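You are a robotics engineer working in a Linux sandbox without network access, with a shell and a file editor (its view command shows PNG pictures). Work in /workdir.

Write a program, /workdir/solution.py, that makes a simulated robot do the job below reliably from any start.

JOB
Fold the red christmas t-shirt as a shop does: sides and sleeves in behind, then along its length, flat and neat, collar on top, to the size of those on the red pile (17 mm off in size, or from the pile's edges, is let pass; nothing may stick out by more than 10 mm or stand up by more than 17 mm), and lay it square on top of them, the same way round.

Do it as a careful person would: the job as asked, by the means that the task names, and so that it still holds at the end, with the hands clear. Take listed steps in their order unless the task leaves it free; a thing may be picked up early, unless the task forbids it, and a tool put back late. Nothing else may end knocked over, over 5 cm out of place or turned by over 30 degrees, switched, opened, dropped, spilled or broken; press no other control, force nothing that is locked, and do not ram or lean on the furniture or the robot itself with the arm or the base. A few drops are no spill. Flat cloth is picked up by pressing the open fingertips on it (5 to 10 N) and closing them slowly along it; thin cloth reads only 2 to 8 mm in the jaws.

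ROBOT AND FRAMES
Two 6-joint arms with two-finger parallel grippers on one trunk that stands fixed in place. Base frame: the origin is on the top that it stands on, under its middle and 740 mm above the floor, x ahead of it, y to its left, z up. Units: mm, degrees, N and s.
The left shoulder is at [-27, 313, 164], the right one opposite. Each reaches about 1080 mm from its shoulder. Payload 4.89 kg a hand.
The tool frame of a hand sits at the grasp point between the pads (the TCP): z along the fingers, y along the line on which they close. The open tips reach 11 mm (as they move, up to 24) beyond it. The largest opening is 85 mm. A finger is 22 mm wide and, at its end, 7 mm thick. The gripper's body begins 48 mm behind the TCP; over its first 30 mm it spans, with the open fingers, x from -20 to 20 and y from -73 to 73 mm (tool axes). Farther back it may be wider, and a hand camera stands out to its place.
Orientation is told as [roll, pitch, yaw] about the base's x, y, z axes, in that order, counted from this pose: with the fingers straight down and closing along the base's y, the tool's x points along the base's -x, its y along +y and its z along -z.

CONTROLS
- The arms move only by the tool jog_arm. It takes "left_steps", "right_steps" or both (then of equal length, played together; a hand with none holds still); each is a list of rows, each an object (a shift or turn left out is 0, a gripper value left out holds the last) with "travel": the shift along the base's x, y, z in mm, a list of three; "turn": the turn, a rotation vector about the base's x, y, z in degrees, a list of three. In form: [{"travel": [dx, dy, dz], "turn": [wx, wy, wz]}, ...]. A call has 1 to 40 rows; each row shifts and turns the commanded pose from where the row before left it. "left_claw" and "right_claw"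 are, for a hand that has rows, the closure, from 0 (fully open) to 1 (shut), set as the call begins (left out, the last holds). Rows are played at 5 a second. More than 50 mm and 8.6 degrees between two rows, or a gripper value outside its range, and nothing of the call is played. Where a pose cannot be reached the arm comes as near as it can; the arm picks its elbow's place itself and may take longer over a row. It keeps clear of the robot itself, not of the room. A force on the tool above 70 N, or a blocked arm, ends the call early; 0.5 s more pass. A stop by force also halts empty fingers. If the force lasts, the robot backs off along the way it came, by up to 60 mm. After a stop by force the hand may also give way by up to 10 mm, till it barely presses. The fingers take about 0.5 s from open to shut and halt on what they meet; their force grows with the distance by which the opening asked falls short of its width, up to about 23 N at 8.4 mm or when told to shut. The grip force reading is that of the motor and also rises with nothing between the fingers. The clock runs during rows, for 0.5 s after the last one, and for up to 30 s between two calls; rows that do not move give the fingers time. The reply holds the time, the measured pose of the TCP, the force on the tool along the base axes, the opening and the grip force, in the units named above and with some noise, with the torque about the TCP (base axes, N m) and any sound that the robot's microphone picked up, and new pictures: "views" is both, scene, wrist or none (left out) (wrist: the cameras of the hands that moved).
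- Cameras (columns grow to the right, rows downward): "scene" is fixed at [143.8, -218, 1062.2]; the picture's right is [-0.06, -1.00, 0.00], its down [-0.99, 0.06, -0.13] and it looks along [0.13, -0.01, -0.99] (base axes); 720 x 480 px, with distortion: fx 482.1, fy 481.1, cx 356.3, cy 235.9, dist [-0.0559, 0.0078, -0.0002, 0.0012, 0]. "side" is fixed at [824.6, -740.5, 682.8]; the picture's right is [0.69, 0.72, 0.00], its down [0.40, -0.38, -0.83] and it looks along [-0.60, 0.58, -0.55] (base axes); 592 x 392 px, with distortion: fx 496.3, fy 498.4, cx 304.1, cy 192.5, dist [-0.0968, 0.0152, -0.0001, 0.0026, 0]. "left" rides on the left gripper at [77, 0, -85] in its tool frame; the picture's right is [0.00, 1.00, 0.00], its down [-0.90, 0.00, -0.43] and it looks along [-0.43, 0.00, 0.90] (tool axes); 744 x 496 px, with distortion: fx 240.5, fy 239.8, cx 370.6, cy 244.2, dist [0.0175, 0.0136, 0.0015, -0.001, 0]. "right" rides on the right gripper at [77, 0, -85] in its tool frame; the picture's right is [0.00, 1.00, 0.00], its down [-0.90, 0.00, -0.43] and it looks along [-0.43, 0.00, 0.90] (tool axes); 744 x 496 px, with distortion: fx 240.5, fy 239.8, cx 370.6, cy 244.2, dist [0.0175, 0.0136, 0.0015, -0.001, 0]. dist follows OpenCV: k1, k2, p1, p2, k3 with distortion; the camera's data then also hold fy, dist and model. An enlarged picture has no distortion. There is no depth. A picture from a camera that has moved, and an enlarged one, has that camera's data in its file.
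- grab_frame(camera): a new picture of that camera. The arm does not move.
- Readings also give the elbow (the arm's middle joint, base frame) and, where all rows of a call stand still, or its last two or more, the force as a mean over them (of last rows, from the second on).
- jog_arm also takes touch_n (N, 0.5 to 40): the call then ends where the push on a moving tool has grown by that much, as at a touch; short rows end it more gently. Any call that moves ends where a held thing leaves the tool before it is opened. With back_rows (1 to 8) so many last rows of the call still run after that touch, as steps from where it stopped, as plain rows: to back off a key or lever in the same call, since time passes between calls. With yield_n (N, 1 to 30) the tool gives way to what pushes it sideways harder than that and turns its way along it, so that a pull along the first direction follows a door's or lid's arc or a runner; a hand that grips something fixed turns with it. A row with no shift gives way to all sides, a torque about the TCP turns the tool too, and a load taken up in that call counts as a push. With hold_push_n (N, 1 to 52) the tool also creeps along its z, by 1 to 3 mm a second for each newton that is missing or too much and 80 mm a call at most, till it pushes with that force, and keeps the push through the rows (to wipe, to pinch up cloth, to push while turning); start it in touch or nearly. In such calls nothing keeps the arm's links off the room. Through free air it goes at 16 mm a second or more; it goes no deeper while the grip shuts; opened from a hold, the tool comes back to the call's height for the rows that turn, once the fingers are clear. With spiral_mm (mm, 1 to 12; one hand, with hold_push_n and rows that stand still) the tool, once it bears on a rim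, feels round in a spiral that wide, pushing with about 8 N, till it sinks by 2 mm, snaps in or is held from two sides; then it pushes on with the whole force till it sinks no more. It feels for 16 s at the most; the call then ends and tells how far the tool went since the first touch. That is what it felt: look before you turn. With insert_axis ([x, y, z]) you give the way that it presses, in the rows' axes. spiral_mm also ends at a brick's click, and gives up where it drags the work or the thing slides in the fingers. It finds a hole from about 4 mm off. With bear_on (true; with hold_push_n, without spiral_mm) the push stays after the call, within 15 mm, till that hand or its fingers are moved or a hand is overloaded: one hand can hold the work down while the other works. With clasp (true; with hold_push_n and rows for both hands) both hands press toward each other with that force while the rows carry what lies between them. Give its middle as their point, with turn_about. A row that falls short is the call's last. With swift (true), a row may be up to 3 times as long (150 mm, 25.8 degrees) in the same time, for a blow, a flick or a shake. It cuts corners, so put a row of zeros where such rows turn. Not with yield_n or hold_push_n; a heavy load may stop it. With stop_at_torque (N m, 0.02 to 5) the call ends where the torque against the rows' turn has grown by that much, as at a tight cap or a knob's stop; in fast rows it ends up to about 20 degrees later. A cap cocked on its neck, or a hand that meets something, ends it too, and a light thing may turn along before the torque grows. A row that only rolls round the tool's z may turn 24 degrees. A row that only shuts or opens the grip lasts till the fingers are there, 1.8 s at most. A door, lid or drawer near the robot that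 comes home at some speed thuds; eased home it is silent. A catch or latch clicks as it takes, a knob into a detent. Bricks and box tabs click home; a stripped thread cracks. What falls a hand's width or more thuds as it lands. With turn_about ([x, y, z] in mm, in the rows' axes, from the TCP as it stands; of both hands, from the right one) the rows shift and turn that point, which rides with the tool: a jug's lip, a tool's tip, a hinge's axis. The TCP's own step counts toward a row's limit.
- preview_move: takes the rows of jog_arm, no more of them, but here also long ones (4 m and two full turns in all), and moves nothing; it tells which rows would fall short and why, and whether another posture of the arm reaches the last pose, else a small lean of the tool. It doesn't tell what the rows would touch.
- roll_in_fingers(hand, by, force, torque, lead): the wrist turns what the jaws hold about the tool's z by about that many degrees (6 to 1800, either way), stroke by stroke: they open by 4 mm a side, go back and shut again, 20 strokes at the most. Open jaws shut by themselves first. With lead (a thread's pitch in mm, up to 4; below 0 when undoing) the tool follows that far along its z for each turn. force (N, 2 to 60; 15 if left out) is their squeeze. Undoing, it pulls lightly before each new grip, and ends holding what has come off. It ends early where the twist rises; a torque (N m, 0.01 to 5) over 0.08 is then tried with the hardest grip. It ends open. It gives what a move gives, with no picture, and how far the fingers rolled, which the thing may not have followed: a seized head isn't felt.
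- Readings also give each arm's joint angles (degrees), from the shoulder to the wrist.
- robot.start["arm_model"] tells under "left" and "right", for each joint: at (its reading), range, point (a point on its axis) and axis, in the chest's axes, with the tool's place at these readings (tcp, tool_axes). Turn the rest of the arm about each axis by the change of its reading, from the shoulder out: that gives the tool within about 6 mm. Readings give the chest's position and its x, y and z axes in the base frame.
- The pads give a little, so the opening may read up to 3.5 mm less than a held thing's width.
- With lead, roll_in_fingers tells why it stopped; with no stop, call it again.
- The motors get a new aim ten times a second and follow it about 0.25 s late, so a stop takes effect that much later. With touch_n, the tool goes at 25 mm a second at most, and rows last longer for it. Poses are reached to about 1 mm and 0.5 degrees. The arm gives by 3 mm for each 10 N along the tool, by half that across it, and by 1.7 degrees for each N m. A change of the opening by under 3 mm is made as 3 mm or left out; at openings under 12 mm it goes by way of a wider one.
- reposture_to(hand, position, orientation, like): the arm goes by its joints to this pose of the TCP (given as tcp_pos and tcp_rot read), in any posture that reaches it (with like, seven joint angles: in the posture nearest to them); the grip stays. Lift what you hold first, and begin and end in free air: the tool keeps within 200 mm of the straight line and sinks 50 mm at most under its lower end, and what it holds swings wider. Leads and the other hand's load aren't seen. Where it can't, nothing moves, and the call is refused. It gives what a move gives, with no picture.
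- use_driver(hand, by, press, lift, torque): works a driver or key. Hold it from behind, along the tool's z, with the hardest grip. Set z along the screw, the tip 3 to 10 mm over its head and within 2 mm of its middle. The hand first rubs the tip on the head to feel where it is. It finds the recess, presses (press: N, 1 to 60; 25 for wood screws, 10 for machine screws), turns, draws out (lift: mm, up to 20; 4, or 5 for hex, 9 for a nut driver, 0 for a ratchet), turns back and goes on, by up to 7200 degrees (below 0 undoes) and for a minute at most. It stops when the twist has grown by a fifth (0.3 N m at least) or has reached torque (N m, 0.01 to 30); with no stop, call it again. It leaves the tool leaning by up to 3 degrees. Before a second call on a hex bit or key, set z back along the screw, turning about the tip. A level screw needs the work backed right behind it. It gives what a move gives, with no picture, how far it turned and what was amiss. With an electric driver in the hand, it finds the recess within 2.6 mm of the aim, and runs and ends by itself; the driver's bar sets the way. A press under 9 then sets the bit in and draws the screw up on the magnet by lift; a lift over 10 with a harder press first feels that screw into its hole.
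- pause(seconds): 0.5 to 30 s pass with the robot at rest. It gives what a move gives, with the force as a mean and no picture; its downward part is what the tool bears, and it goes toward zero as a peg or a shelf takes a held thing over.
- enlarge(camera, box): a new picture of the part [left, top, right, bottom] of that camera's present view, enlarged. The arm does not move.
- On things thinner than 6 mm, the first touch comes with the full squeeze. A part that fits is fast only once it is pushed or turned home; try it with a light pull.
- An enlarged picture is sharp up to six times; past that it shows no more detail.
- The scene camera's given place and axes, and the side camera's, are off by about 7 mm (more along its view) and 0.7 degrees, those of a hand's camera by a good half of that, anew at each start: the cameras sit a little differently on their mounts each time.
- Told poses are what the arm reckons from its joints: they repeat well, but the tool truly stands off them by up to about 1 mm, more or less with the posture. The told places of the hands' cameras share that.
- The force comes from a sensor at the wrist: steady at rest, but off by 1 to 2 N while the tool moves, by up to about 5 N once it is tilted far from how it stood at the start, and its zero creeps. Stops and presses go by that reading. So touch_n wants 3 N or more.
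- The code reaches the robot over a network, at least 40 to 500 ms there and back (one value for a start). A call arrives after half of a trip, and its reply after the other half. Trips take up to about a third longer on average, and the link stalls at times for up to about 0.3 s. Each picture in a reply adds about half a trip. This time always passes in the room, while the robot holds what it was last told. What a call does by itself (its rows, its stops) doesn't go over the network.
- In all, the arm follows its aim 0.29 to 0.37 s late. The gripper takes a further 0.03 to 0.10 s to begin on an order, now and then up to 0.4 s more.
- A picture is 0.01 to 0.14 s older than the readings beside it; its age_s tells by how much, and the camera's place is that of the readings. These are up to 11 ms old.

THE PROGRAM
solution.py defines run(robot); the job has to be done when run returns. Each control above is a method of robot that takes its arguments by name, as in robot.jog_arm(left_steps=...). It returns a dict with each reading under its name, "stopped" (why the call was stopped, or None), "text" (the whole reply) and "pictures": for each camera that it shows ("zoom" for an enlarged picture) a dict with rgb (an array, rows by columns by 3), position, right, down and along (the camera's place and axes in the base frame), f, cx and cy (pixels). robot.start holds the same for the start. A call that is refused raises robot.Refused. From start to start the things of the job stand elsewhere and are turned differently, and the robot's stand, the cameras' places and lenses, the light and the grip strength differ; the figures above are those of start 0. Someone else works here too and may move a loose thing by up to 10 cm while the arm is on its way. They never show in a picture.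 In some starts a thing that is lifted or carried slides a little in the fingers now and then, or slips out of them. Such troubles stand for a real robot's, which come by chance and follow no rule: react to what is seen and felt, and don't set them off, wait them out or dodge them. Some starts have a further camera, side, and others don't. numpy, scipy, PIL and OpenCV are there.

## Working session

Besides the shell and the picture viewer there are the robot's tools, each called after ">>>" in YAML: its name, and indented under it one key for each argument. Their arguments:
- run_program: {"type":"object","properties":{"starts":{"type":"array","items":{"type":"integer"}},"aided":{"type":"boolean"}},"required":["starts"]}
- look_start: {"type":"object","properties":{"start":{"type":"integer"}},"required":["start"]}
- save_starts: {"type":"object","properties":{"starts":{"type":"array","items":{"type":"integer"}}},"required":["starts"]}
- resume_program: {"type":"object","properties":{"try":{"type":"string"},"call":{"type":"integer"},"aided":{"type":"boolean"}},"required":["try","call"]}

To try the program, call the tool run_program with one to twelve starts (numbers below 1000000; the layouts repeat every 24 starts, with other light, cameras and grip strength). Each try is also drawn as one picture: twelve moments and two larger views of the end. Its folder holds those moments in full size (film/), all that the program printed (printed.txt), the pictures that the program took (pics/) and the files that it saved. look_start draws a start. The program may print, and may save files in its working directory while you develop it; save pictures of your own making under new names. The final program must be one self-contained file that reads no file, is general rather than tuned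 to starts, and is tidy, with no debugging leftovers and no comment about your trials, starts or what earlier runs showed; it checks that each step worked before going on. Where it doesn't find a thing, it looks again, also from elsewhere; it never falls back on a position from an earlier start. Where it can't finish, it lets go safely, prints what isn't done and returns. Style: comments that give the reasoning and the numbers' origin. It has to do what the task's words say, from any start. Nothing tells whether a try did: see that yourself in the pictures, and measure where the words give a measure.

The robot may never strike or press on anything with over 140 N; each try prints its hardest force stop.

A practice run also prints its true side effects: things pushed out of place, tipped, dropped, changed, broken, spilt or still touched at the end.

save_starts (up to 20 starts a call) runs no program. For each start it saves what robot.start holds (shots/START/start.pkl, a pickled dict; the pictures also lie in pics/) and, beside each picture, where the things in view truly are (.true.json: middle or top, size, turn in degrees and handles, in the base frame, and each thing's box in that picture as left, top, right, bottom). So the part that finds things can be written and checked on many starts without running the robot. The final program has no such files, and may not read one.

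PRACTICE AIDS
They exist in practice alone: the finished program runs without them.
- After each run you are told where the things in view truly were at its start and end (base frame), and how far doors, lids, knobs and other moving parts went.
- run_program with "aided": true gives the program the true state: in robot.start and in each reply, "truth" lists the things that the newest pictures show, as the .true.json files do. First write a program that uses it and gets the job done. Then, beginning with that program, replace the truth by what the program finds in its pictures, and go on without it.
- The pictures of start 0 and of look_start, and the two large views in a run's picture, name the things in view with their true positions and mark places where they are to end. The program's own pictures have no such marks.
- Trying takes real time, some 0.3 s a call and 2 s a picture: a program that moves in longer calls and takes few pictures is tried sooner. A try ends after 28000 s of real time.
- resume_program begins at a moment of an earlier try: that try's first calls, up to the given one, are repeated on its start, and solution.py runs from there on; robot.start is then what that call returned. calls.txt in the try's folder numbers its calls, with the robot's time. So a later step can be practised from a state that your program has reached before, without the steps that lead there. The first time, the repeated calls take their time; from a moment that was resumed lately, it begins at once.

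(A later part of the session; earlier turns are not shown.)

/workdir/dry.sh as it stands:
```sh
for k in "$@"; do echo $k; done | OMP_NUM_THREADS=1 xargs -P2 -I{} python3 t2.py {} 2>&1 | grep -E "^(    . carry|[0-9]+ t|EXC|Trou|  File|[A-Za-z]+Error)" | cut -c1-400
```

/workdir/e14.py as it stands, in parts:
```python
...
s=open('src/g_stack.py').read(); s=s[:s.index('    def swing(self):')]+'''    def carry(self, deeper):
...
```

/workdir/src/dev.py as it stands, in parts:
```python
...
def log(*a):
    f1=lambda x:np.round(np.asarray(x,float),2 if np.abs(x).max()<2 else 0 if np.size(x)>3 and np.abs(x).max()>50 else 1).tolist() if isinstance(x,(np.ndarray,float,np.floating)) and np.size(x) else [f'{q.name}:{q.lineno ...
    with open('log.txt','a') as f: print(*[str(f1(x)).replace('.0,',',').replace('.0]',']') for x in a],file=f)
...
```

View /workdir/v/m.png

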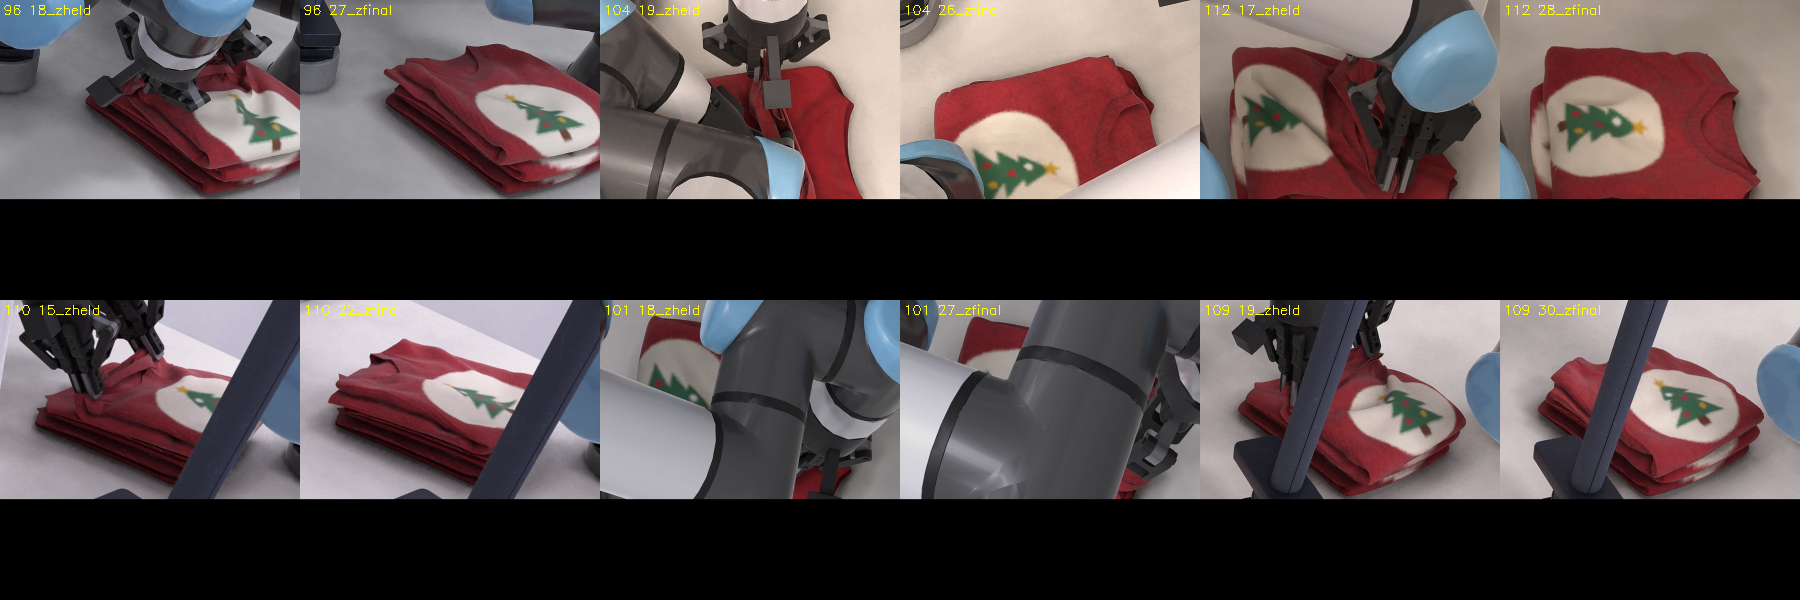

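View /workdir/v/n.png

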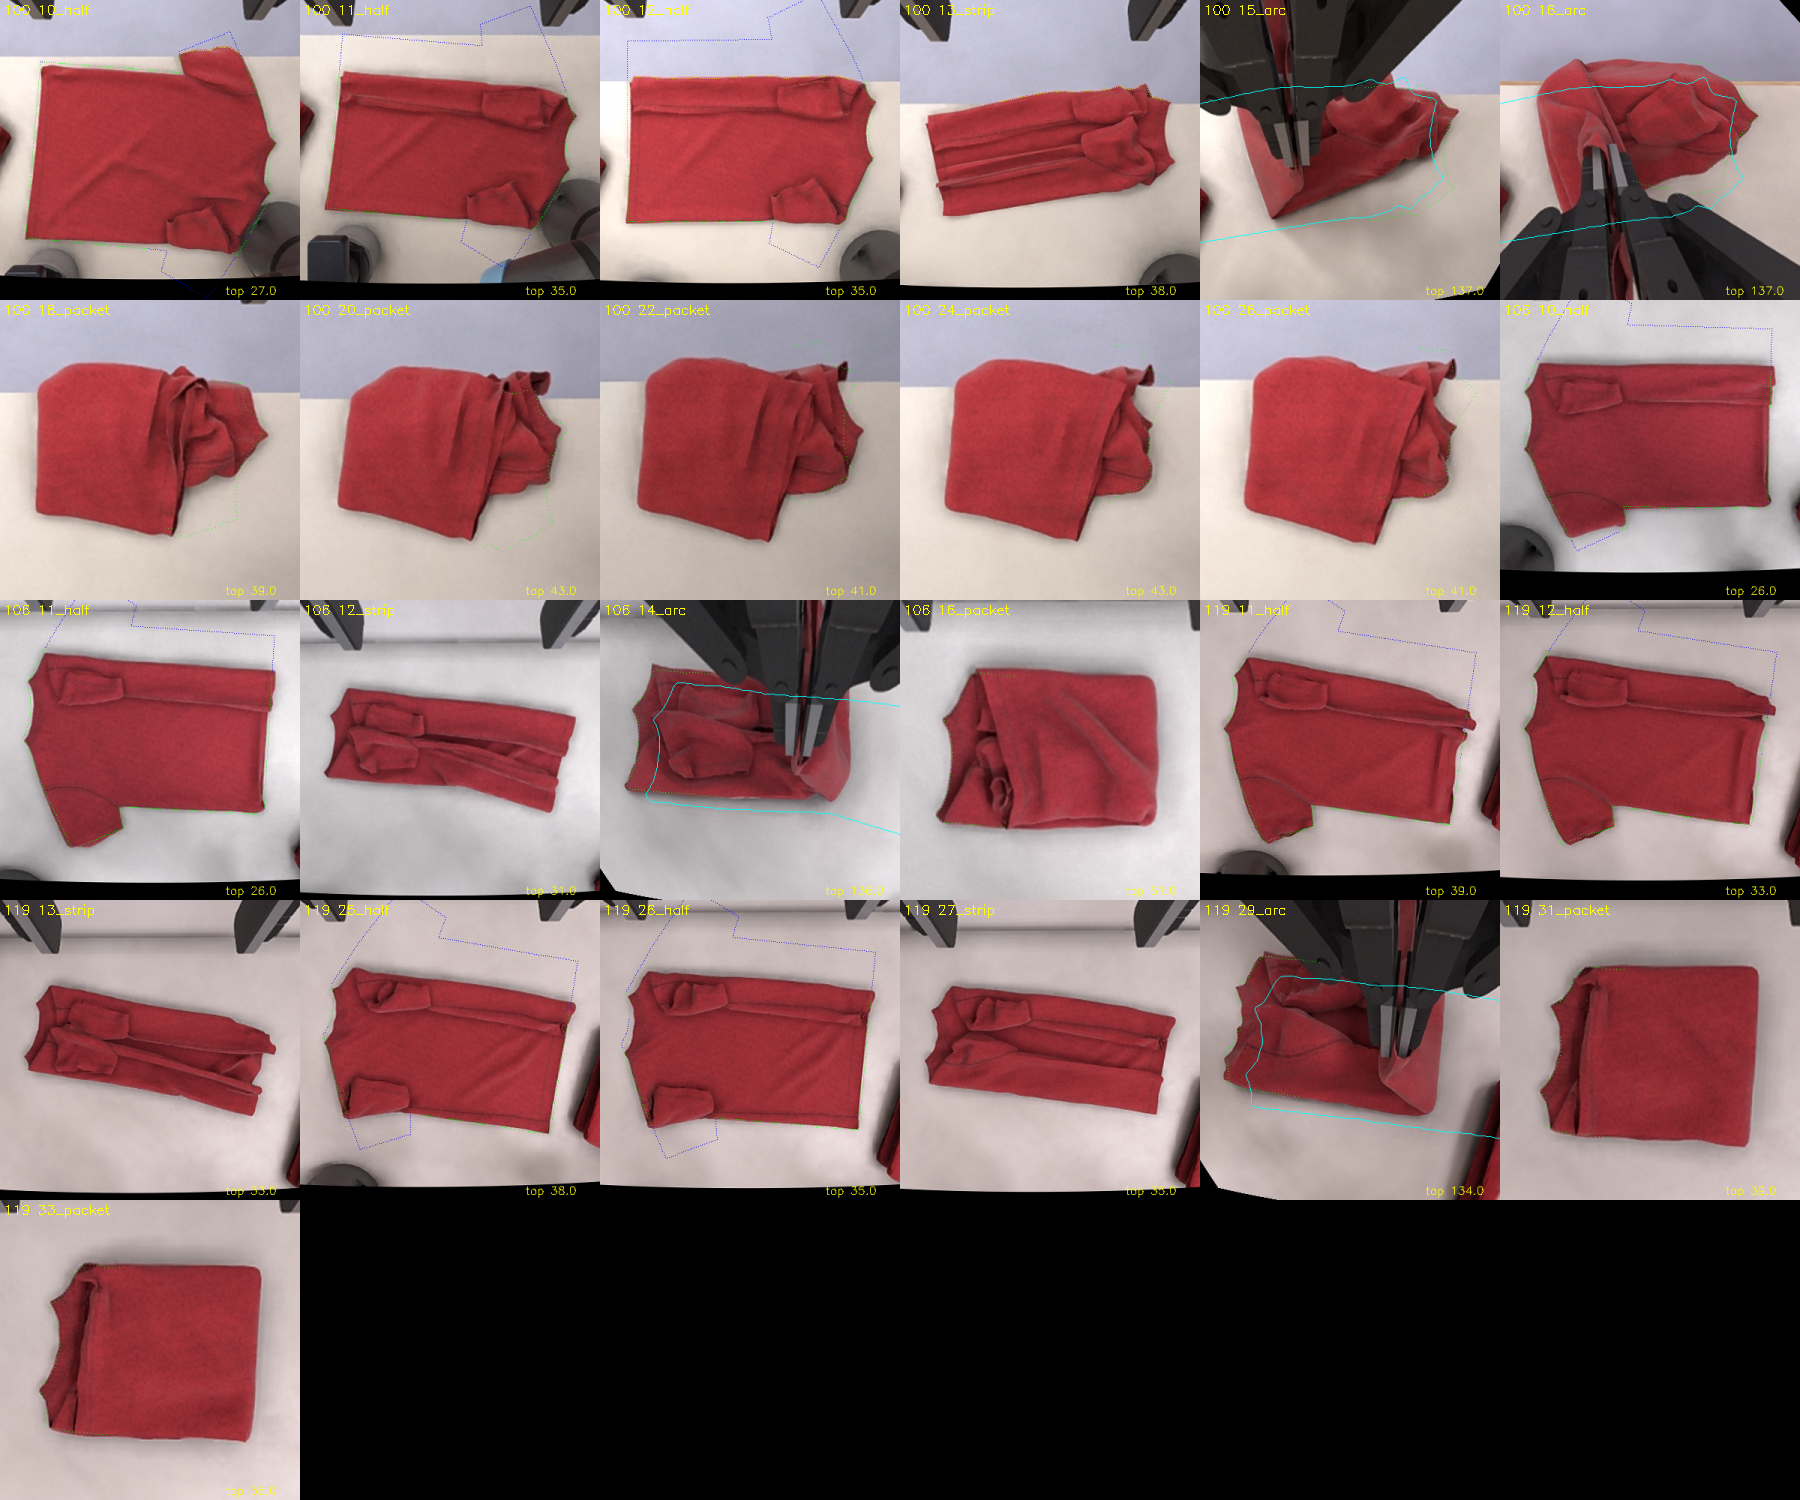

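```bash
cd /workdir && for k in 100 106 119; do echo == $k; grep -E "^(ready|layouts|slide|half|first|side|trim|strip|arc|TROUBLE|   fold_in|   fold_side/|   fold_sides/|   persist/fold_side)" runs/030_start$k/log.txt | sed -n '/^ready? 0.[7-9]/,/^arc\|^TROUBLE the sides/p' | head -32 | sed 's/, /,/g' | cut -c1-230; done
```

```text
== 100
ready? 0.85 0.73 [221,36] -76.3 True
ready? 0.96 0.78 [231.8,32.5] -81.0 False
slide [-15,10,-87,8] 40.0
half [-1.04,-0.12] 1.21 [162,160,158,157,156,155,154,152,153,155,155,159,136]
side -1 1 [86.8,86.8] [142.6,185.5] 0 [242.4,31.3] -95.3 [[373,10,0,-95,0,0],[387,-338,0,85,0,0]]
   fold_side/pinch 248.1 | [373,10,0,-95,0,0] F[0,0,6] 2.3/30 | [387,-338,0,85,0,0] F[0,0,6] 2.3/6
   fold_side/follow 251.2 | [319,14,22,-95,0,0] F[0,0,0] 2.3/29 | [244,-332,22,85,9,4] F[-1,1,0] 2.3/6
   fold_in -1 2 [99]
trim 0 16.0
   fold_in -1 19 [86,89,90,92,93,95,96,95,96,95]
trim 1 5.7
   persist/fold_side 253.1 | [287,17,13,-95,0,0] F[0,0,0] 2.3/30 | [233,-331,13,85,11,5] F[0,0,0] 2.3/6
   fold_side/release 254.2 | [287,17,13,-95,0,0] F[0,0,0] 30.4/0 | [233,-331,13,85,11,5] F[-1,0,0] 30.4/0
   fold_side/release 256.0 | [287,17,63,-95,0,0] F[0,0,0] 30.4/0 | [233,-331,63,85,17,6] F[-1,0,0] 30.4/0
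half [-0.9,3.1] 0.16 [91,92,93,93,93,94,95,96,95,94,95,95,90]
slide [80,5,105,4] [-60,-60]
half [-3.9,-0.4] 0.3 [95,96,94,94,94,95,95,96,96,95,96,96,90]
first [96,95.8]
side 1 23 [81.7,73.9] [152.4,154.2] 0 [301.5,34] -89.2 [[160,23,0,-90,0,0],[160,-316,0,-150,21,12]]
   fold_side/pinch 289.0 | [160,23,0,-90,0,-1] F[1,0,6] 2.3/30 | [160,-316,8,-150,27,15] F[-2,1,4] 3.5/30
   fold_side/follow 291.9 | [244,23,22,-90,0,0] F[0,-3,0] 2.3/29 | [273,-334,22,-150,12,4] F[-2,4,0] 3.5/30
   fold_in 1 0 []
trim 0 16.0
   fold_in -1 20 [85,84,84,85,84,83,83,81,81,81]
trim+ 9.3
   fold_in 1 9 [95,93,93,94,94]
trim 1 19.0
   persist/fold_side 293.8 | [262,23,13,-90,0,0] F[0,-3,0] 2.3/30 | [311,-334,13,-150,12,4] F[-2,4,0] 3.5/29
   fold_side/release 294.9 | [262,23,13,-90,0,0] F[-1,0,0] 30.4/0 | [311,-334,13,-150,12,4] F[-2,1,0] 29.6/0
   fold_side/release 296.6 | [262,23,63,-90,0,0] F[0,-1,0] 30.4/0 | [311,-334,63,-150,12,4] F[-1,1,0] 29.6/0
strip [189.1,422.9] [87,86,87,90,92,93,95,93,87,84,86,78] [91,94,94,94,93,93,92,92,92,94,92,92] [[2,6],[390,396]]
arc 164.6 343.7 392.9 0.29 [14,416.5] -5.7
== 106
ready? 0.72 0.48 [525.1,165.1] -179.8 False
ready? 0.97 0.88 [325.3,-42.1] 84.5 True
ready? 0.99 0.91 [313.6,-36.6] 88.1 False
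side 1 0 [86.8,86.8] [153.6,188] 0 [324.7,-37] 88.6 [[513,313,0,88,0,0],[467,-32,0,88,0,0]]
   fold_side/pinch 264.4 | [513,313,0,88,0,0] F[-1,1,7] 2.5/7 | [467,-32,0,88,0,0] F[-2,-1,8] 2.2/37
   fold_side/follow 267.7 | [366,324,22,88,0,0] F[0,0,0] 2.5/7 | [392,-29,22,88,0,0] F[0,0,1] 2.2/37
   fold_in 1 13 [103,103,103,103,103,102,102]
trim 0 15.8
   fold_in 1 18 [102,102,101,101,101,101,101,101,102]
trim 1 14.2
   persist/fold_side 270.2 | [337,324,13,88,0,0] F[0,-1,1] 2.5/7 | [360,-28,13,88,0,0] F[0,0,1] 2.2/37
   fold_side/release 271.4 | [337,324,13,88,0,0] F[0,-1,0] 30.2/0 | [360,-28,13,88,0,0] F[0,-1,1] 29.9/0
   fold_side/release 273.3 | [337,324,63,88,0,0] F[-1,0,0] 30.2/0 | [360,-28,63,88,0,0] F[0,-1,0] 29.9/0
half [0.3,2.8] 0.11 [93,95,95,94,93,94,94,91,89,88,89,89,89]
slide [73,-5,94,-6] [60,60]
half [-0.09,1.5] 2.1 [98,97,97,98,99,99,99,99,99,100,102,103,104]
first [97.5,103.4]
side -1 8 [80,66.2] [146.9,188] 0 [382.3,-40.6] 86.1 [[227,320,0,-48,10,-10],[247,-22,0,-93,0,0]]
   fold_side/pinch 306.6 | [227,320,4,-48,14,-14] F[-2,-1,6] 3.2/15 | [247,-22,0,-93,0,0] F[1,-1,9] 2.5/37
   fold_side/follow 310.5 | [420,325,22,-48,2,-1] F[-1,-2,1] 3.2/15 | [323,-26,22,-93,0,0] F[0,1,1] 2.5/37
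   fold_in -1 20 [77,79,80,81,82,83,84,85,86,87]
trim 0 1.21
   fold_in 1 13 [96,96,96,97,98,99,100]
trim+ 0.6
   fold_in -1 19 [54,55,56,57,56,57,57,57,57,58]
trim 1 -10.0
   persist/fold_side 312.7 | [420,325,13,-48,2,-1] F[-1,-2,2] 3.2/15 | [324,-27,13,-93,0,0] F[1,1,2] 2.5/37
   fold_side/release 314.1 | [420,325,13,-48,2,-1] F[-1,0,1] 30.2/0 | [324,-27,13,-93,0,0] F[0,-1,1] 30.2/0
   fold_side/release 316.0 | [420,325,63,-48,2,-1] F[-1,0,-1] 30.2/0 | [324,-27,63,-93,0,0] F[0,0,0] 30.2/0
strip [177.9,432.5] [84,87,82,78,73,68,70,75,78,82,85,87] [87,88,89,89,88,86,84,82,78,77,77,75] [[15,0],[427,409]]
arc 159.4 356.7 412.7 1.0 [14.5,428.1] 1.21
ready? 0.76 0.5 [521.6,166] -178.5 False
== 119
ready? 0.77 0.54 [550.4,219.6] -179.3 False
ready? 0.99 0.89 [340.7,29.3] 81.8 True
ready? 0.98 0.98 [326.4,31.9] 79.7 False
side 1 5 [86,86] [146.6,188] 0 [337.3,29.9] 80.2 [[575,345,0,54,-7,-6],[472,15,0,80,0,0]]
   fold_side/pinch 263.2 | [575,345,2,54,-7,-6] F[-1,1,8] 4.1/11 | [472,15,0,80,0,0] F[-3,0,10] 2.7/30
   fold_side/follow 266.7 | [429,385,22,55,-2,-1] F[1,0,0] 4.1/11 | [410,27,22,80,0,0] F[0,1,0] 2.7/30
   fold_in 1 1 [74.6]
trim 0 16.0
   fold_in 1 16 [90,91,91,91,91,91,90,90]
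trim 1 4.5
   persist/fold_side 268.5 | [420,386,13,55,-2,-1] F[1,0,0] 4.1/10 | [379,33,13,80,0,0] F[0,0,1] 2.7/30
   fold_side/release 269.6 | [420,386,13,55,-2,-1] F[0,1,0] 29.9/0 | [379,33,13,80,0,0] F[-1,0,0] 29.9/0
   fold_side/release 271.3 | [420,386,63,55,-2,-1] F[0,0,0] 29.9/0 | [379,33,63,80,0,0] F[0,0,0] 29.9/0
half [-2.8,0.2] 1.38 [54,64,73,78,81,83,85,85,86,88,90,90,91]
slide [88,3,74,5] [60,60]
half [22.1,-1.3] -2.8 [77,84,94,96,95,94,93,92,93,94,95,96,94]
first [89.1,95]
side -1 7 [86.8,72.9] [147.8,188] 0 [397.6,35.3] 81.1 [[273,406,0,-38,10,-7],[264,65,0,82,0,0]]
   fold_side/pinch 302.2 | [273,406,3,-38,12,-7] F[0,0,7] 3.6/6 | [264,65,0,82,0,0] F[2,-1,7] 2.7/30
   fold_side/follow 305.9 | [457,398,22,-38,1,0] F[-1,-1,0] 3.6/6 | [327,56,22,82,0,0] F[-1,2,0] 2.7/30
   fold_in -1 0 []
trim 0 16.0
   fold_in 1 15 [95,94,91,89,91,94,93,92]
trim+ 17.4
   fold_in -1 19 [59,60,60,60,60,61,61,61,61,60]
trim 1 -12.5
   persist/fold_side 307.8 | [457,398,13,-38,1,0] F[0,0,1] 3.6/6 | [362,51,13,82,0,0] F[-2,1,1] 2.7/30
   fold_side/release 308.9 | [457,398,13,-38,1,0] F[0,0,0] 30.4/0 | [362,51,13,82,0,0] F[-1,0,1] 29.9/0
   fold_side/release 310.6 | [457,398,63,-38,1,0] F[0,0,0] 30.4/0 | [362,51,63,82,0,0] F[-1,0,0] 29.9/0
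strip [167.3,444] [82,83,82,79,75,76,76,76,77,78,81,82] [65,75,78,84,82,81,79,77,77,77,78,79] [[15,35],[434,426]]
TROUBLE the sides are not folded to the pile's width ['attempt:1958','persist:1507','fold_length:1680']
ready? 0.77 0.55 [515.8,160] 172.4 False
```

```bash
cd /workdir && cat > t29.py <<'E'
import sys,re,ast,glob,numpy as np
A=lambda s:[ast.literal_eval(x) for x in re.findall(r'\[[^][]*\]',s)]
for run in sys.argv[1:]:
  for f in sorted(glob.glob(f'runs/{run}_start*/log.txt')):
    L=open(f).read().split('\n'); k=int(f.split('start')[1].split('/')[0])
    I=[i for i,l in enumerate(L) if l.startswith('side ')]
    for i in I:
        j=next((n for n in range(i+1,len(L)) if L[n].startswith(('half','strip','TROUBLE'))),None)
        if j is None or L[j].startswith('TROUBLE'): continue
        a=A(L[i]); lines,u=a[0],a[1]; p=np.array(a[3:5]); ax=float(re.findall(r'\] (-?[0-9.]+) \[\[',L[i])[0]); ph=p[np.argmax(np.abs(p[:,1]-a[2][1]))]
        tw=(ph[3]-ax+90)%180-90; n=[int(l.split()[2]) for l in L[i:j] if l.startswith('   fold_in')]; tr=[float(l.split()[-1]) for l in L[i:j] if l.startswith('trim ')]
        if L[j].startswith('half'): e=np.array(A(L[j])[-1]); res=e[[0,1,2,4,6,8,10,11,12]]-lines[0]-3; kind='1st'
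        else: s=A(L[j]); res=(np.array(s[1])+s[2])[[0,1,2,4,6,8,9,10,11]]-181; kind='2nd'
        print(kind,f'tw{abs(tw):3.0f} u{u[1]:4.0f} n',str(n).replace(' ',''),'trim',np.round(tr).astype(int),'res',np.round(res).astype(int),run,k,k%24)
E
python3 t29.py 028 029 030 | sort | cut -c1-120
```

```text
1st tw  0 u 181 n [9,19] trim [17  7] res [ 5  6  6  4  3 -2 -3 -1  1] 030 112 16
1st tw  0 u 182 n [13,18] trim [21 17] res [0 2 2 3 7 6 6 6 4] 029 74 2
1st tw  0 u 183 n [1,17] trim [16 15] res [-12 -10  -4  -2   0   0   2   0  -6] 029 91 19
1st tw  0 u 184 n [7,19] trim [16  9] res [ 4  5  5  5  7  6 10  9  7] 029 72 0
1st tw  0 u 186 n [2,19] trim [16  6] res [1 2 3 3 5 5 5 5 0] 030 100 4
1st tw  0 u 186 n [5,19] trim [12 12] res [ 2  5  6  5  2  1  2  1 -1] 029 73 1
1st tw  0 u 186 n [9,18] trim [18 20] res [-2 -1  1  2  0  0  0 -2 -6] 030 102 6
1st tw  0 u 187 n [7,18] trim [9 6] res [  3   3   2  -1  -4 -10 -14 -13 -17] 030 110 14
1st tw  0 u 187 n [7,19] trim [19 10] res [-2  1  2  6  7  7  6  6  1] 028 48 0
1st tw  0 u 187 n [9,18] trim [15 12] res [ 0  4  5  4  4  2  1  0 -4] 030 99 3
1st tw  0 u 188 n [11,18] trim [21 10] res [0 3 4 4 3 2 7 9 7] 028 57 9
1st tw  0 u 188 n [11,19] trim [18 13] res [ 5  6  7  6  3 -4 -5 -6 -6] 030 101 5
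1st tw  1 u 153 n [0,12] trim [16 17] res [-10  -8  -7  -6  -4   1  18  -6 -11] 028 68 20
1st tw  1 u 163 n [14,17] trim [22 13] res [-16 -13 -11  -9  -8  -8  -4   0  -3] 030 104 8
1st tw  1 u 171 n [9,17] trim [14 10] res [-4 -3 -1  1 -1 -4 -6 -8 -5] 030 119 23
1st tw  1 u 177 n [8,17] trim [18 14] res [  6   5   3   1  -2  -5  -7  -7 -12] 030 96 0
1st tw  1 u 185 n [4,19] trim [14 17] res [-2 -1  0  2  2  4  6  5  1] 030 102 6
1st tw  1 u 186 n [11,19] trim [23 18] res [ -6  -4  -4  -3  -3  -5  -7  -8 -10] 028 51 3
1st tw  1 u 187 n [3,19] trim [16  3] res [-5  0  1  0  1  2  6  6  3] 028 50 2
1st tw  1 u 187 n [9,18] trim [15 15] res [8 8 8 8 7 6 6 5 1] 030 117 21
1st tw  1 u 188 n [11,18] trim [21 13] res [-3  1  2  1 -1 -3 -2  0  2] 028 58 10
1st tw  1 u 188 n [12,19] trim [19 18] res [ 0  0  1  0 -1  0  4  4  4] 028 49 1
1st tw  1 u 188 n [13,18] trim [16 14] res [ 3  5  5  3  4 -1 -1 -1 -1] 030 106 10
1st tw  1 u 188 n [4,19] trim [12 13] res [-5 -2 -1 -2 -2 -3  1  0 -7] 029 83 11
1st tw  1 u 188 n [7,19] trim [13 14] res [-4 -1  1  1 -1 -3 -2 -1 -1] 029 86 14
1st tw 25 u 180 n [9,17] trim [17 14] res [-3  1  2  1  1 -2  1  3  3] 030 109 13
1st tw 25 u 188 n [4,16] trim [10  0] res [ 5  3  3  1  0 -3 -2 -1 -1] 029 80 8
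1st tw 26 u 184 n [0,15] trim [16 -2] res [-18 -15 -12 -10  -9  -8  -4  -3  -3] 028 62 14
1st tw 26 u 188 n [1,16] trim [16  4] res [-35 -25 -16  -8  -4  -3   1   1   2] 030 119 23
1st tw 26 u 188 n [1,16] trim [16  8] res [-6 -4 -2 -1 -2 -5 -2  2  3] 029 77 5
1st tw 26 u 188 n [13,15] trim [21  6] res [-13 -11  -9  -6  -3  -2   3   3  -1] 030 104 8
1st tw 26 u 188 n [7,17] trim [15 -8] res [  4   5   2  -3  -6 -11 -12 -12 -14] 030 110 14
1st tw 27 u 188 n [5,16] trim [15 -1] res [-2 -1  0  0 -3 -5 -6 -7 -7] 029 82 10
1st tw 45 u 188 n [0,9] trim [16  0] res [-13 -10  -7  -5  -6 -10  -8  -7  -7] 028 53 5
2nd tw  0 u 188 n [10,19,19] trim [ 8 11] res [ 3  2  1 -4 -6 -7 -8 -5 -1] 030 96 0
2nd tw  0 u 188 n [10,20,19] trim [14 15] res [-1  1  1 -1 -1 -5 -5 -3 -1] 030 110 14
2nd tw  0 u 188 n [19,14,19] trim [10 26] res [-4 -1  0 -2 -3 -1  2  7  8] 030 102 6
2nd tw  0 u 188 n [20,13,19] trim [11 12] res [-4 -1  0 -1 -3 -4 -3  0  1] 030 102 6
2nd tw  0 u 188 n [20,8,19] trim [ 4 14] res [-10  -5  -4  -4  -5  -5  -6  -5  -2] 029 91 19
2nd tw  0 u 188 n [9,20,19] trim [14 23] res [-3 -2 -1  0  1  1  1  4  7] 030 112 16
2nd tw  1 u 172 n [19,0,19] trim [23 14] res [ -4  -1   0   0  -1  -7 -12 -13 -13] 028 51 3
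2nd tw  1 u 186 n [8,20,19] trim [ 8 21] res [-1  1 -1 -4 -4 -3 -2  1 -1] 029 72 0
2nd tw  1 u 188 n [0,20,19] trim [16 12] res [-1  1  3 -1 -6 -7 -7 -5 -5] 028 62 14
2nd tw  1 u 188 n [11,8,19] trim [13 22] res [-15  -9  -5  -3  -4  -3  -1   2   5] 028 48 0
2nd tw  1 u 188 n [19,18,19] trim [ 9 13] res [-9 -4 -2 -2 -3 -4 -3 -2  1] 030 99 3
2nd tw 25 u 184 n [10,19,19] trim [ 8 15] res [-2  0  0 -5 -8 -7 -3  0  1] 028 49 1
2nd tw 25 u 188 n [10,2,19] trim [12 21] res [-4 -3 -3 -4 -3 -3 -1  3  4] 030 117 21
2nd tw 25 u 188 n [19,17,19] trim [ 9 -1] res [-3  2  3 -3 -8 -8 -7 -8 -6] 029 74 2
2nd tw 26 u 187 n [20,12,19] trim [8 9] res [ 0  0 -1 -6 -8 -7 -4 -1  2] 028 57 9
2nd tw 26 u 188 n [10,19,19] trim [14  6] res [-2  2  2  2  1 -2 -2  1  4] 029 86 14
2nd tw 26 u 188 n [10,20,19] trim [10  4] res [-7 -4 -2 -1 -4 -5 -3  1 -1] 029 73 1
2nd tw 26 u 188 n [20,12,19] trim [12 10] res [-6 -4 -4 -7 -7 -6 -4  0  2] 029 83 11
2nd tw 26 u 188 n [9,20,19] trim [10 -4] res [  0   0   1   1  -5 -17 -18 -17 -17] 030 101 5
2nd tw 45 u 188 n [0,19,19] trim [16 -8] res [ -2  -2  -2  -5 -10 -19 -20 -15 -17] 028 53 5
2nd tw 45 u 188 n [10,20,19] trim [ 18 -10] res [ -3  -1  -2  -8 -15 -19 -18 -17 -15] 029 82 10
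2nd tw 45 u 188 n [2,18,19] trim [16 18] res [-7 -3  0  3  2  0 -1  2  7] 030 104 8
2nd tw 45 u 188 n [20,13,19] trim [ 7 -7] res [ -2  -4  -7 -13 -19 -25 -23 -21 -18] 029 77 5
2nd tw 46 u 174 n [11,20,19] trim [15  1] res [-17  -3  -2  -4  -8  -6  -4  -1  -4] 030 109 13
2nd tw 46 u 177 n [2,20,13] trim [ 16 -12] res [  0   5   6   7   2  -4   6   9 -14] 028 68 20
2nd tw 46 u 179 n [19,15,19] trim [15 14] res [-4 -3  0  2  5  0  0  0 -1] 030 119 23
2nd tw 46 u 183 n [20,13,19] trim [13 -3] res [-11  -7  -5 -11 -18 -19 -16 -10  -7] 028 58 10
2nd tw 46 u 188 n [20,13,19] trim [  1 -10] res [-10  -6 -10 -20 -27 -25 -22 -19 -19] 030 106 10
2nd tw 46 u 188 n [7,19,19] trim [12 -1] res [ 2  5  5  0 -7 -3 -2  1  4] 029 80 8
2nd tw 61 u 154 n [0,20,9] trim [16 19] res [ -3  -1   0   4   6  -2  -3  -3 -11] 030 100 4
2nd tw 61 u 188 n [0,15,19] trim [ 16 -12] res [-34 -23 -21 -24 -26 -27 -26 -22 -20] 030 119 23
```

```bash
cd /workdir && sed -n '/^packet/,/^behind/p' runs/030_start112/log.txt | grep -E "preview|carry|holds" | cut -c1-420; grep -h "^ *carry" runs/02[6-9]_start{40,64,88,16}/log.txt 2>/dev/null | cut -c1-200; grep -c preview runs/030_start*/log.txt | tr '\n' ' '; sh dry.sh 16 14 20 23
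```

```text
   holds [0, 6.1] [219.5, 214.8] [186.6, 201.2] 61.9
    preview 34 left hand would fall short: row 32 (row 32: the arm would meet the other arm; short by 7.0 mm and 6.0 degrees; another posture of the arm reaches the last pose)
    preview 34 right hand would fall short: row 29, 30, 31, 32, 33 (row 29: the arm would meet the other arm; short by 10.0 mm and 12.0 degrees; another posture of the arm reaches the last pose)
   holds [0, 6.1] [219.5, 214.8] [186.6, 201.2] 61.9
    preview 37 left hand would fall short: row 32, 33 (row 32: the arm would meet the other arm; short by 3.0 mm and 4.0 degrees; another posture of the arm reaches the last pose)
carry 19 26 312 [[-17, -5], [13, -3]] [[-19, 66], [-57, -31]] [[-28, 64], [-44, 20]] [[-19, 44], [-31, 19]] [[-14, 29], [-19, 15]]
   carry/pick_up 340.0 | [464,190,-3,-169,18,4] F[-1,-2,4] 59.5/2 | [319,227,-3,-13,-11,9] F[0,0,8] 63.7/2
   carry/pick_up 340.9 | [464,190,-3,-169,19,7] F[-1,0,7] 59.5/2 | [319,227,-3,-13,-11,9] F[0,0,8] 63.7/2
   carry/pick_up 351.1 | [451,131,75,-185,9,-13] F[-1,0,0] 6.7/14 | [306,168,75,-13,-13,-4] F[2,0,-1] 8.0/22
carry 19 14 70.4 [[459, 207, 0, -178, 8, -4], [320, 223, 0, -9, -10, 1]] [[165, -188, 205, -104, 29, 24], [143, -330, 198, 61, -24, 58]] [[350, -216, 66, -99, 26, 22], [322, -357, 66, 81, -3, 37]]
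   carry/pinch 348.1 | [459,207,1,-178,8,-4] F[1,1,13] 3.7/38 | [320,223,4,-9,-10,1] F[-1,0,10] 5.9/28
carry 19 14 56.3 [[460, 205, 0, -10, 9, -1], [319, 212, 0, -10, -9, 1]] [[168, -188, 192, 80, 31, 14], [146, -330, 174, 60, -30, 54]] [[341, -215, 66, 81, 24, 11], [300, -354, 66, 81, -15, 42]]
   carry/pinch 379.0 | [460,205,4,-10,10,-1] F[1,0,8] 5.9/20 | [319,212,1,-10,-9,1] F[-2,0,13] 8.1/16
   carry/release 398.4 | [341,-215,71,81,24,11] F[2,1,0] 30.4/0 | [300,-354,76,81,-15,42] F[-2,-3,2] 30.1/0
   carry/release 401.4 | [395,-223,121,81,24,11] F[1,1,-1] 30.1/0 | [355,-362,126,81,-15,42] F[-3,-3,0] 30.1/0
runs/030_start100/log.txt:0 runs/030_start101/log.txt:1 runs/030_start102/log.txt:1 runs/030_start104/log.txt:2 runs/030_start106/log.txt:0 runs/030_start109/log.txt:3 runs/030_start110/log.txt:0 runs/030_start112/log.txt:3 runs/030_start117/log.txt:0 runs/030_start119/log.txt:0 runs/030_start96/log.txt:0 runs/030_start99/log.txt:3 14 t 331.1 19.7 cost [0, 0, 0, 6, 2, 0, 4, 3, 5, 4]
    | carry 19 14 112 [[-10, -8], [9, -8]] [[-27, 58], [-38, 71]] [[-17, 46], [-21, 62]] [[-15, 32], [-14, 48]] [[-13, 22], [-9, 35]] | aside -19.7 0.0
16 t 340.6 21.8 cost [0, 0, 0, 6, 2, 0, 4, 2, 4, 4]
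    | carry 19 14 143 [[-10, -8], [10, -8]] [[-23, 2], [-40, 31]] [[-12, 1], [-26, 33]] [[-9, -3], [-17, 27]] [[-6, -7], [-10, 20]] | aside -18.7 0.0
23 t 332.4 17.3 cost [0, 0, 0, 18, 0, 2, 0, 0, 0, 0, 0]
    | carry 19 14 10 [[4, -8], [-5, -8]] [[-2, -20], [1, 29]] [[-2, -19], [1, 26]] [[-2, -18], [1, 23]] [[-3, -18], [0, 21]] | aside -0.6 0.0
20 t 316.6 20.4 cost [0, 0, 0, 8, 2, 0, 2, 1, 3, 2]
    | carry 19 14 32 [[-10, -8], [9, -8]] [[-10, 24], [-16, 42]] [[-7, 20], [-8, 36]] [[-7, 14], [-4, 27]] [[-6, 9], [-2, 19]] | aside -8.1 0.0
```

```bash
cd /workdir && grep -B5 -A2 "passed its limit" runs/030_start96/log.txt | grep -v "^    T" | cut -c1-200; for k in 96 99 100 101 102 104 106 109 110 112 117 119; do python3 - $k <<'E'
import sys,re
k=sys.argv[1]; t=0; out=[]
for l in open(f'runs/030_start{k}/log.txt'):
    m=re.match(r'   \S+ ([\d.]+) \|',l)
    if m: t=float(m[1])
    w=l.split()[0] if l.strip() else ''
    c={'pile':'P','tip':'t','hem':'H','strip':'S','behind':'B','RESULT':'R','TROUBLE':'!','laid':'l','first':'F'}.get(w)
    if c and not l.startswith(' '): out.append(f'{c}{t:.0f}')
print(k,' '.join(out))
E
done
```

```text
   drag/press 218.9 | [253,2,0,9,1,0] F[-1,1,5] 22.4/0 | [296,-270,-1,9,7,1] F[1,0,3] 22.0/0
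   drag/press 219.9 | [253,2,0,9,1,0] F[-1,2,7] 22.4/0 | [296,-270,-2,9,7,1] F[-2,0,2] 22.8/1
   drag/press 220.8 | [253,2,0,9,1,0] F[0,1,1] 22.4/0 | [296,-270,-5,9,7,1] F[1,-1,5] 22.0/0
    ! ['stopped in row 1 (right hand): the force on the tool passed its limit at 70 N (the readings are from after the stop); the commanded pose is now the measured one']
   drag/press 221.7 | [253,1,3,9,2,0] F[0,0,1] 22.4/0 | [297,-269,3,9,6,1] F[0,0,5] 22.0/0
96 P66 t70 l102 t113 l148 l174 H181 F269 S293 P317 B343 R422 t453 l494 t507 l540 t553 l591 l617 H625 H655
99 P54 t59 l92 t103 l137 l162 H169 F252 S277 P301 B351 R423
100 P46 t51 l83 t94 l126 l152 H160 H189 F275 S302 P328 B361 !366 B415 !420 !443 t445 l479 t490 l524 H534 t565 l599 t609 l648
101 P79 t84 l122 t139 l178 l209 H218 H253 F336 S365 P398 B432 R516
102 P51 t56 l90 l113 H121 F205 S232 P256 B300 R358 t400 l439 t450 l482 l508 H515 F596 S626 P649
104 P50 t55 l90 l113 H120 t151 l186 l211 H218 H249 F297 S320 P346 B373 R431 t471 l516 t527 l561 l586 H594 F642
106 P63 t68 l105 t117 l155 l182 H190 H221 F297 S321 P347 !352 t355 l389 t401 l437 l462 H471 !488 t499 l538 t551 l588 l615 H623 H655
109 P50 t54 t65 l98 l123 H130 H165 F248 S269 P293 B342 R431
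110 P84 t89 l126 l154 H163 H196 F263 S288 P317 B347 R409 t452 l495 t509 l548 l577 H586 F644
112 P69 t73 l106 t119 l152 l176 H184 H212 F271 S293 P319 B351 R440 t483 l522 l548 t556 l589 l614 t622 l657
117 P56 t61 l98 l125 H134 F222 S250 P279 B328 R393
119 P47 t51 l90 t100 l136 t146 l181 H191 H220 F293 S315 !315 t317 l351 l376 t384 l419 l444 H452 H486 H516 F588 S610 P633
```

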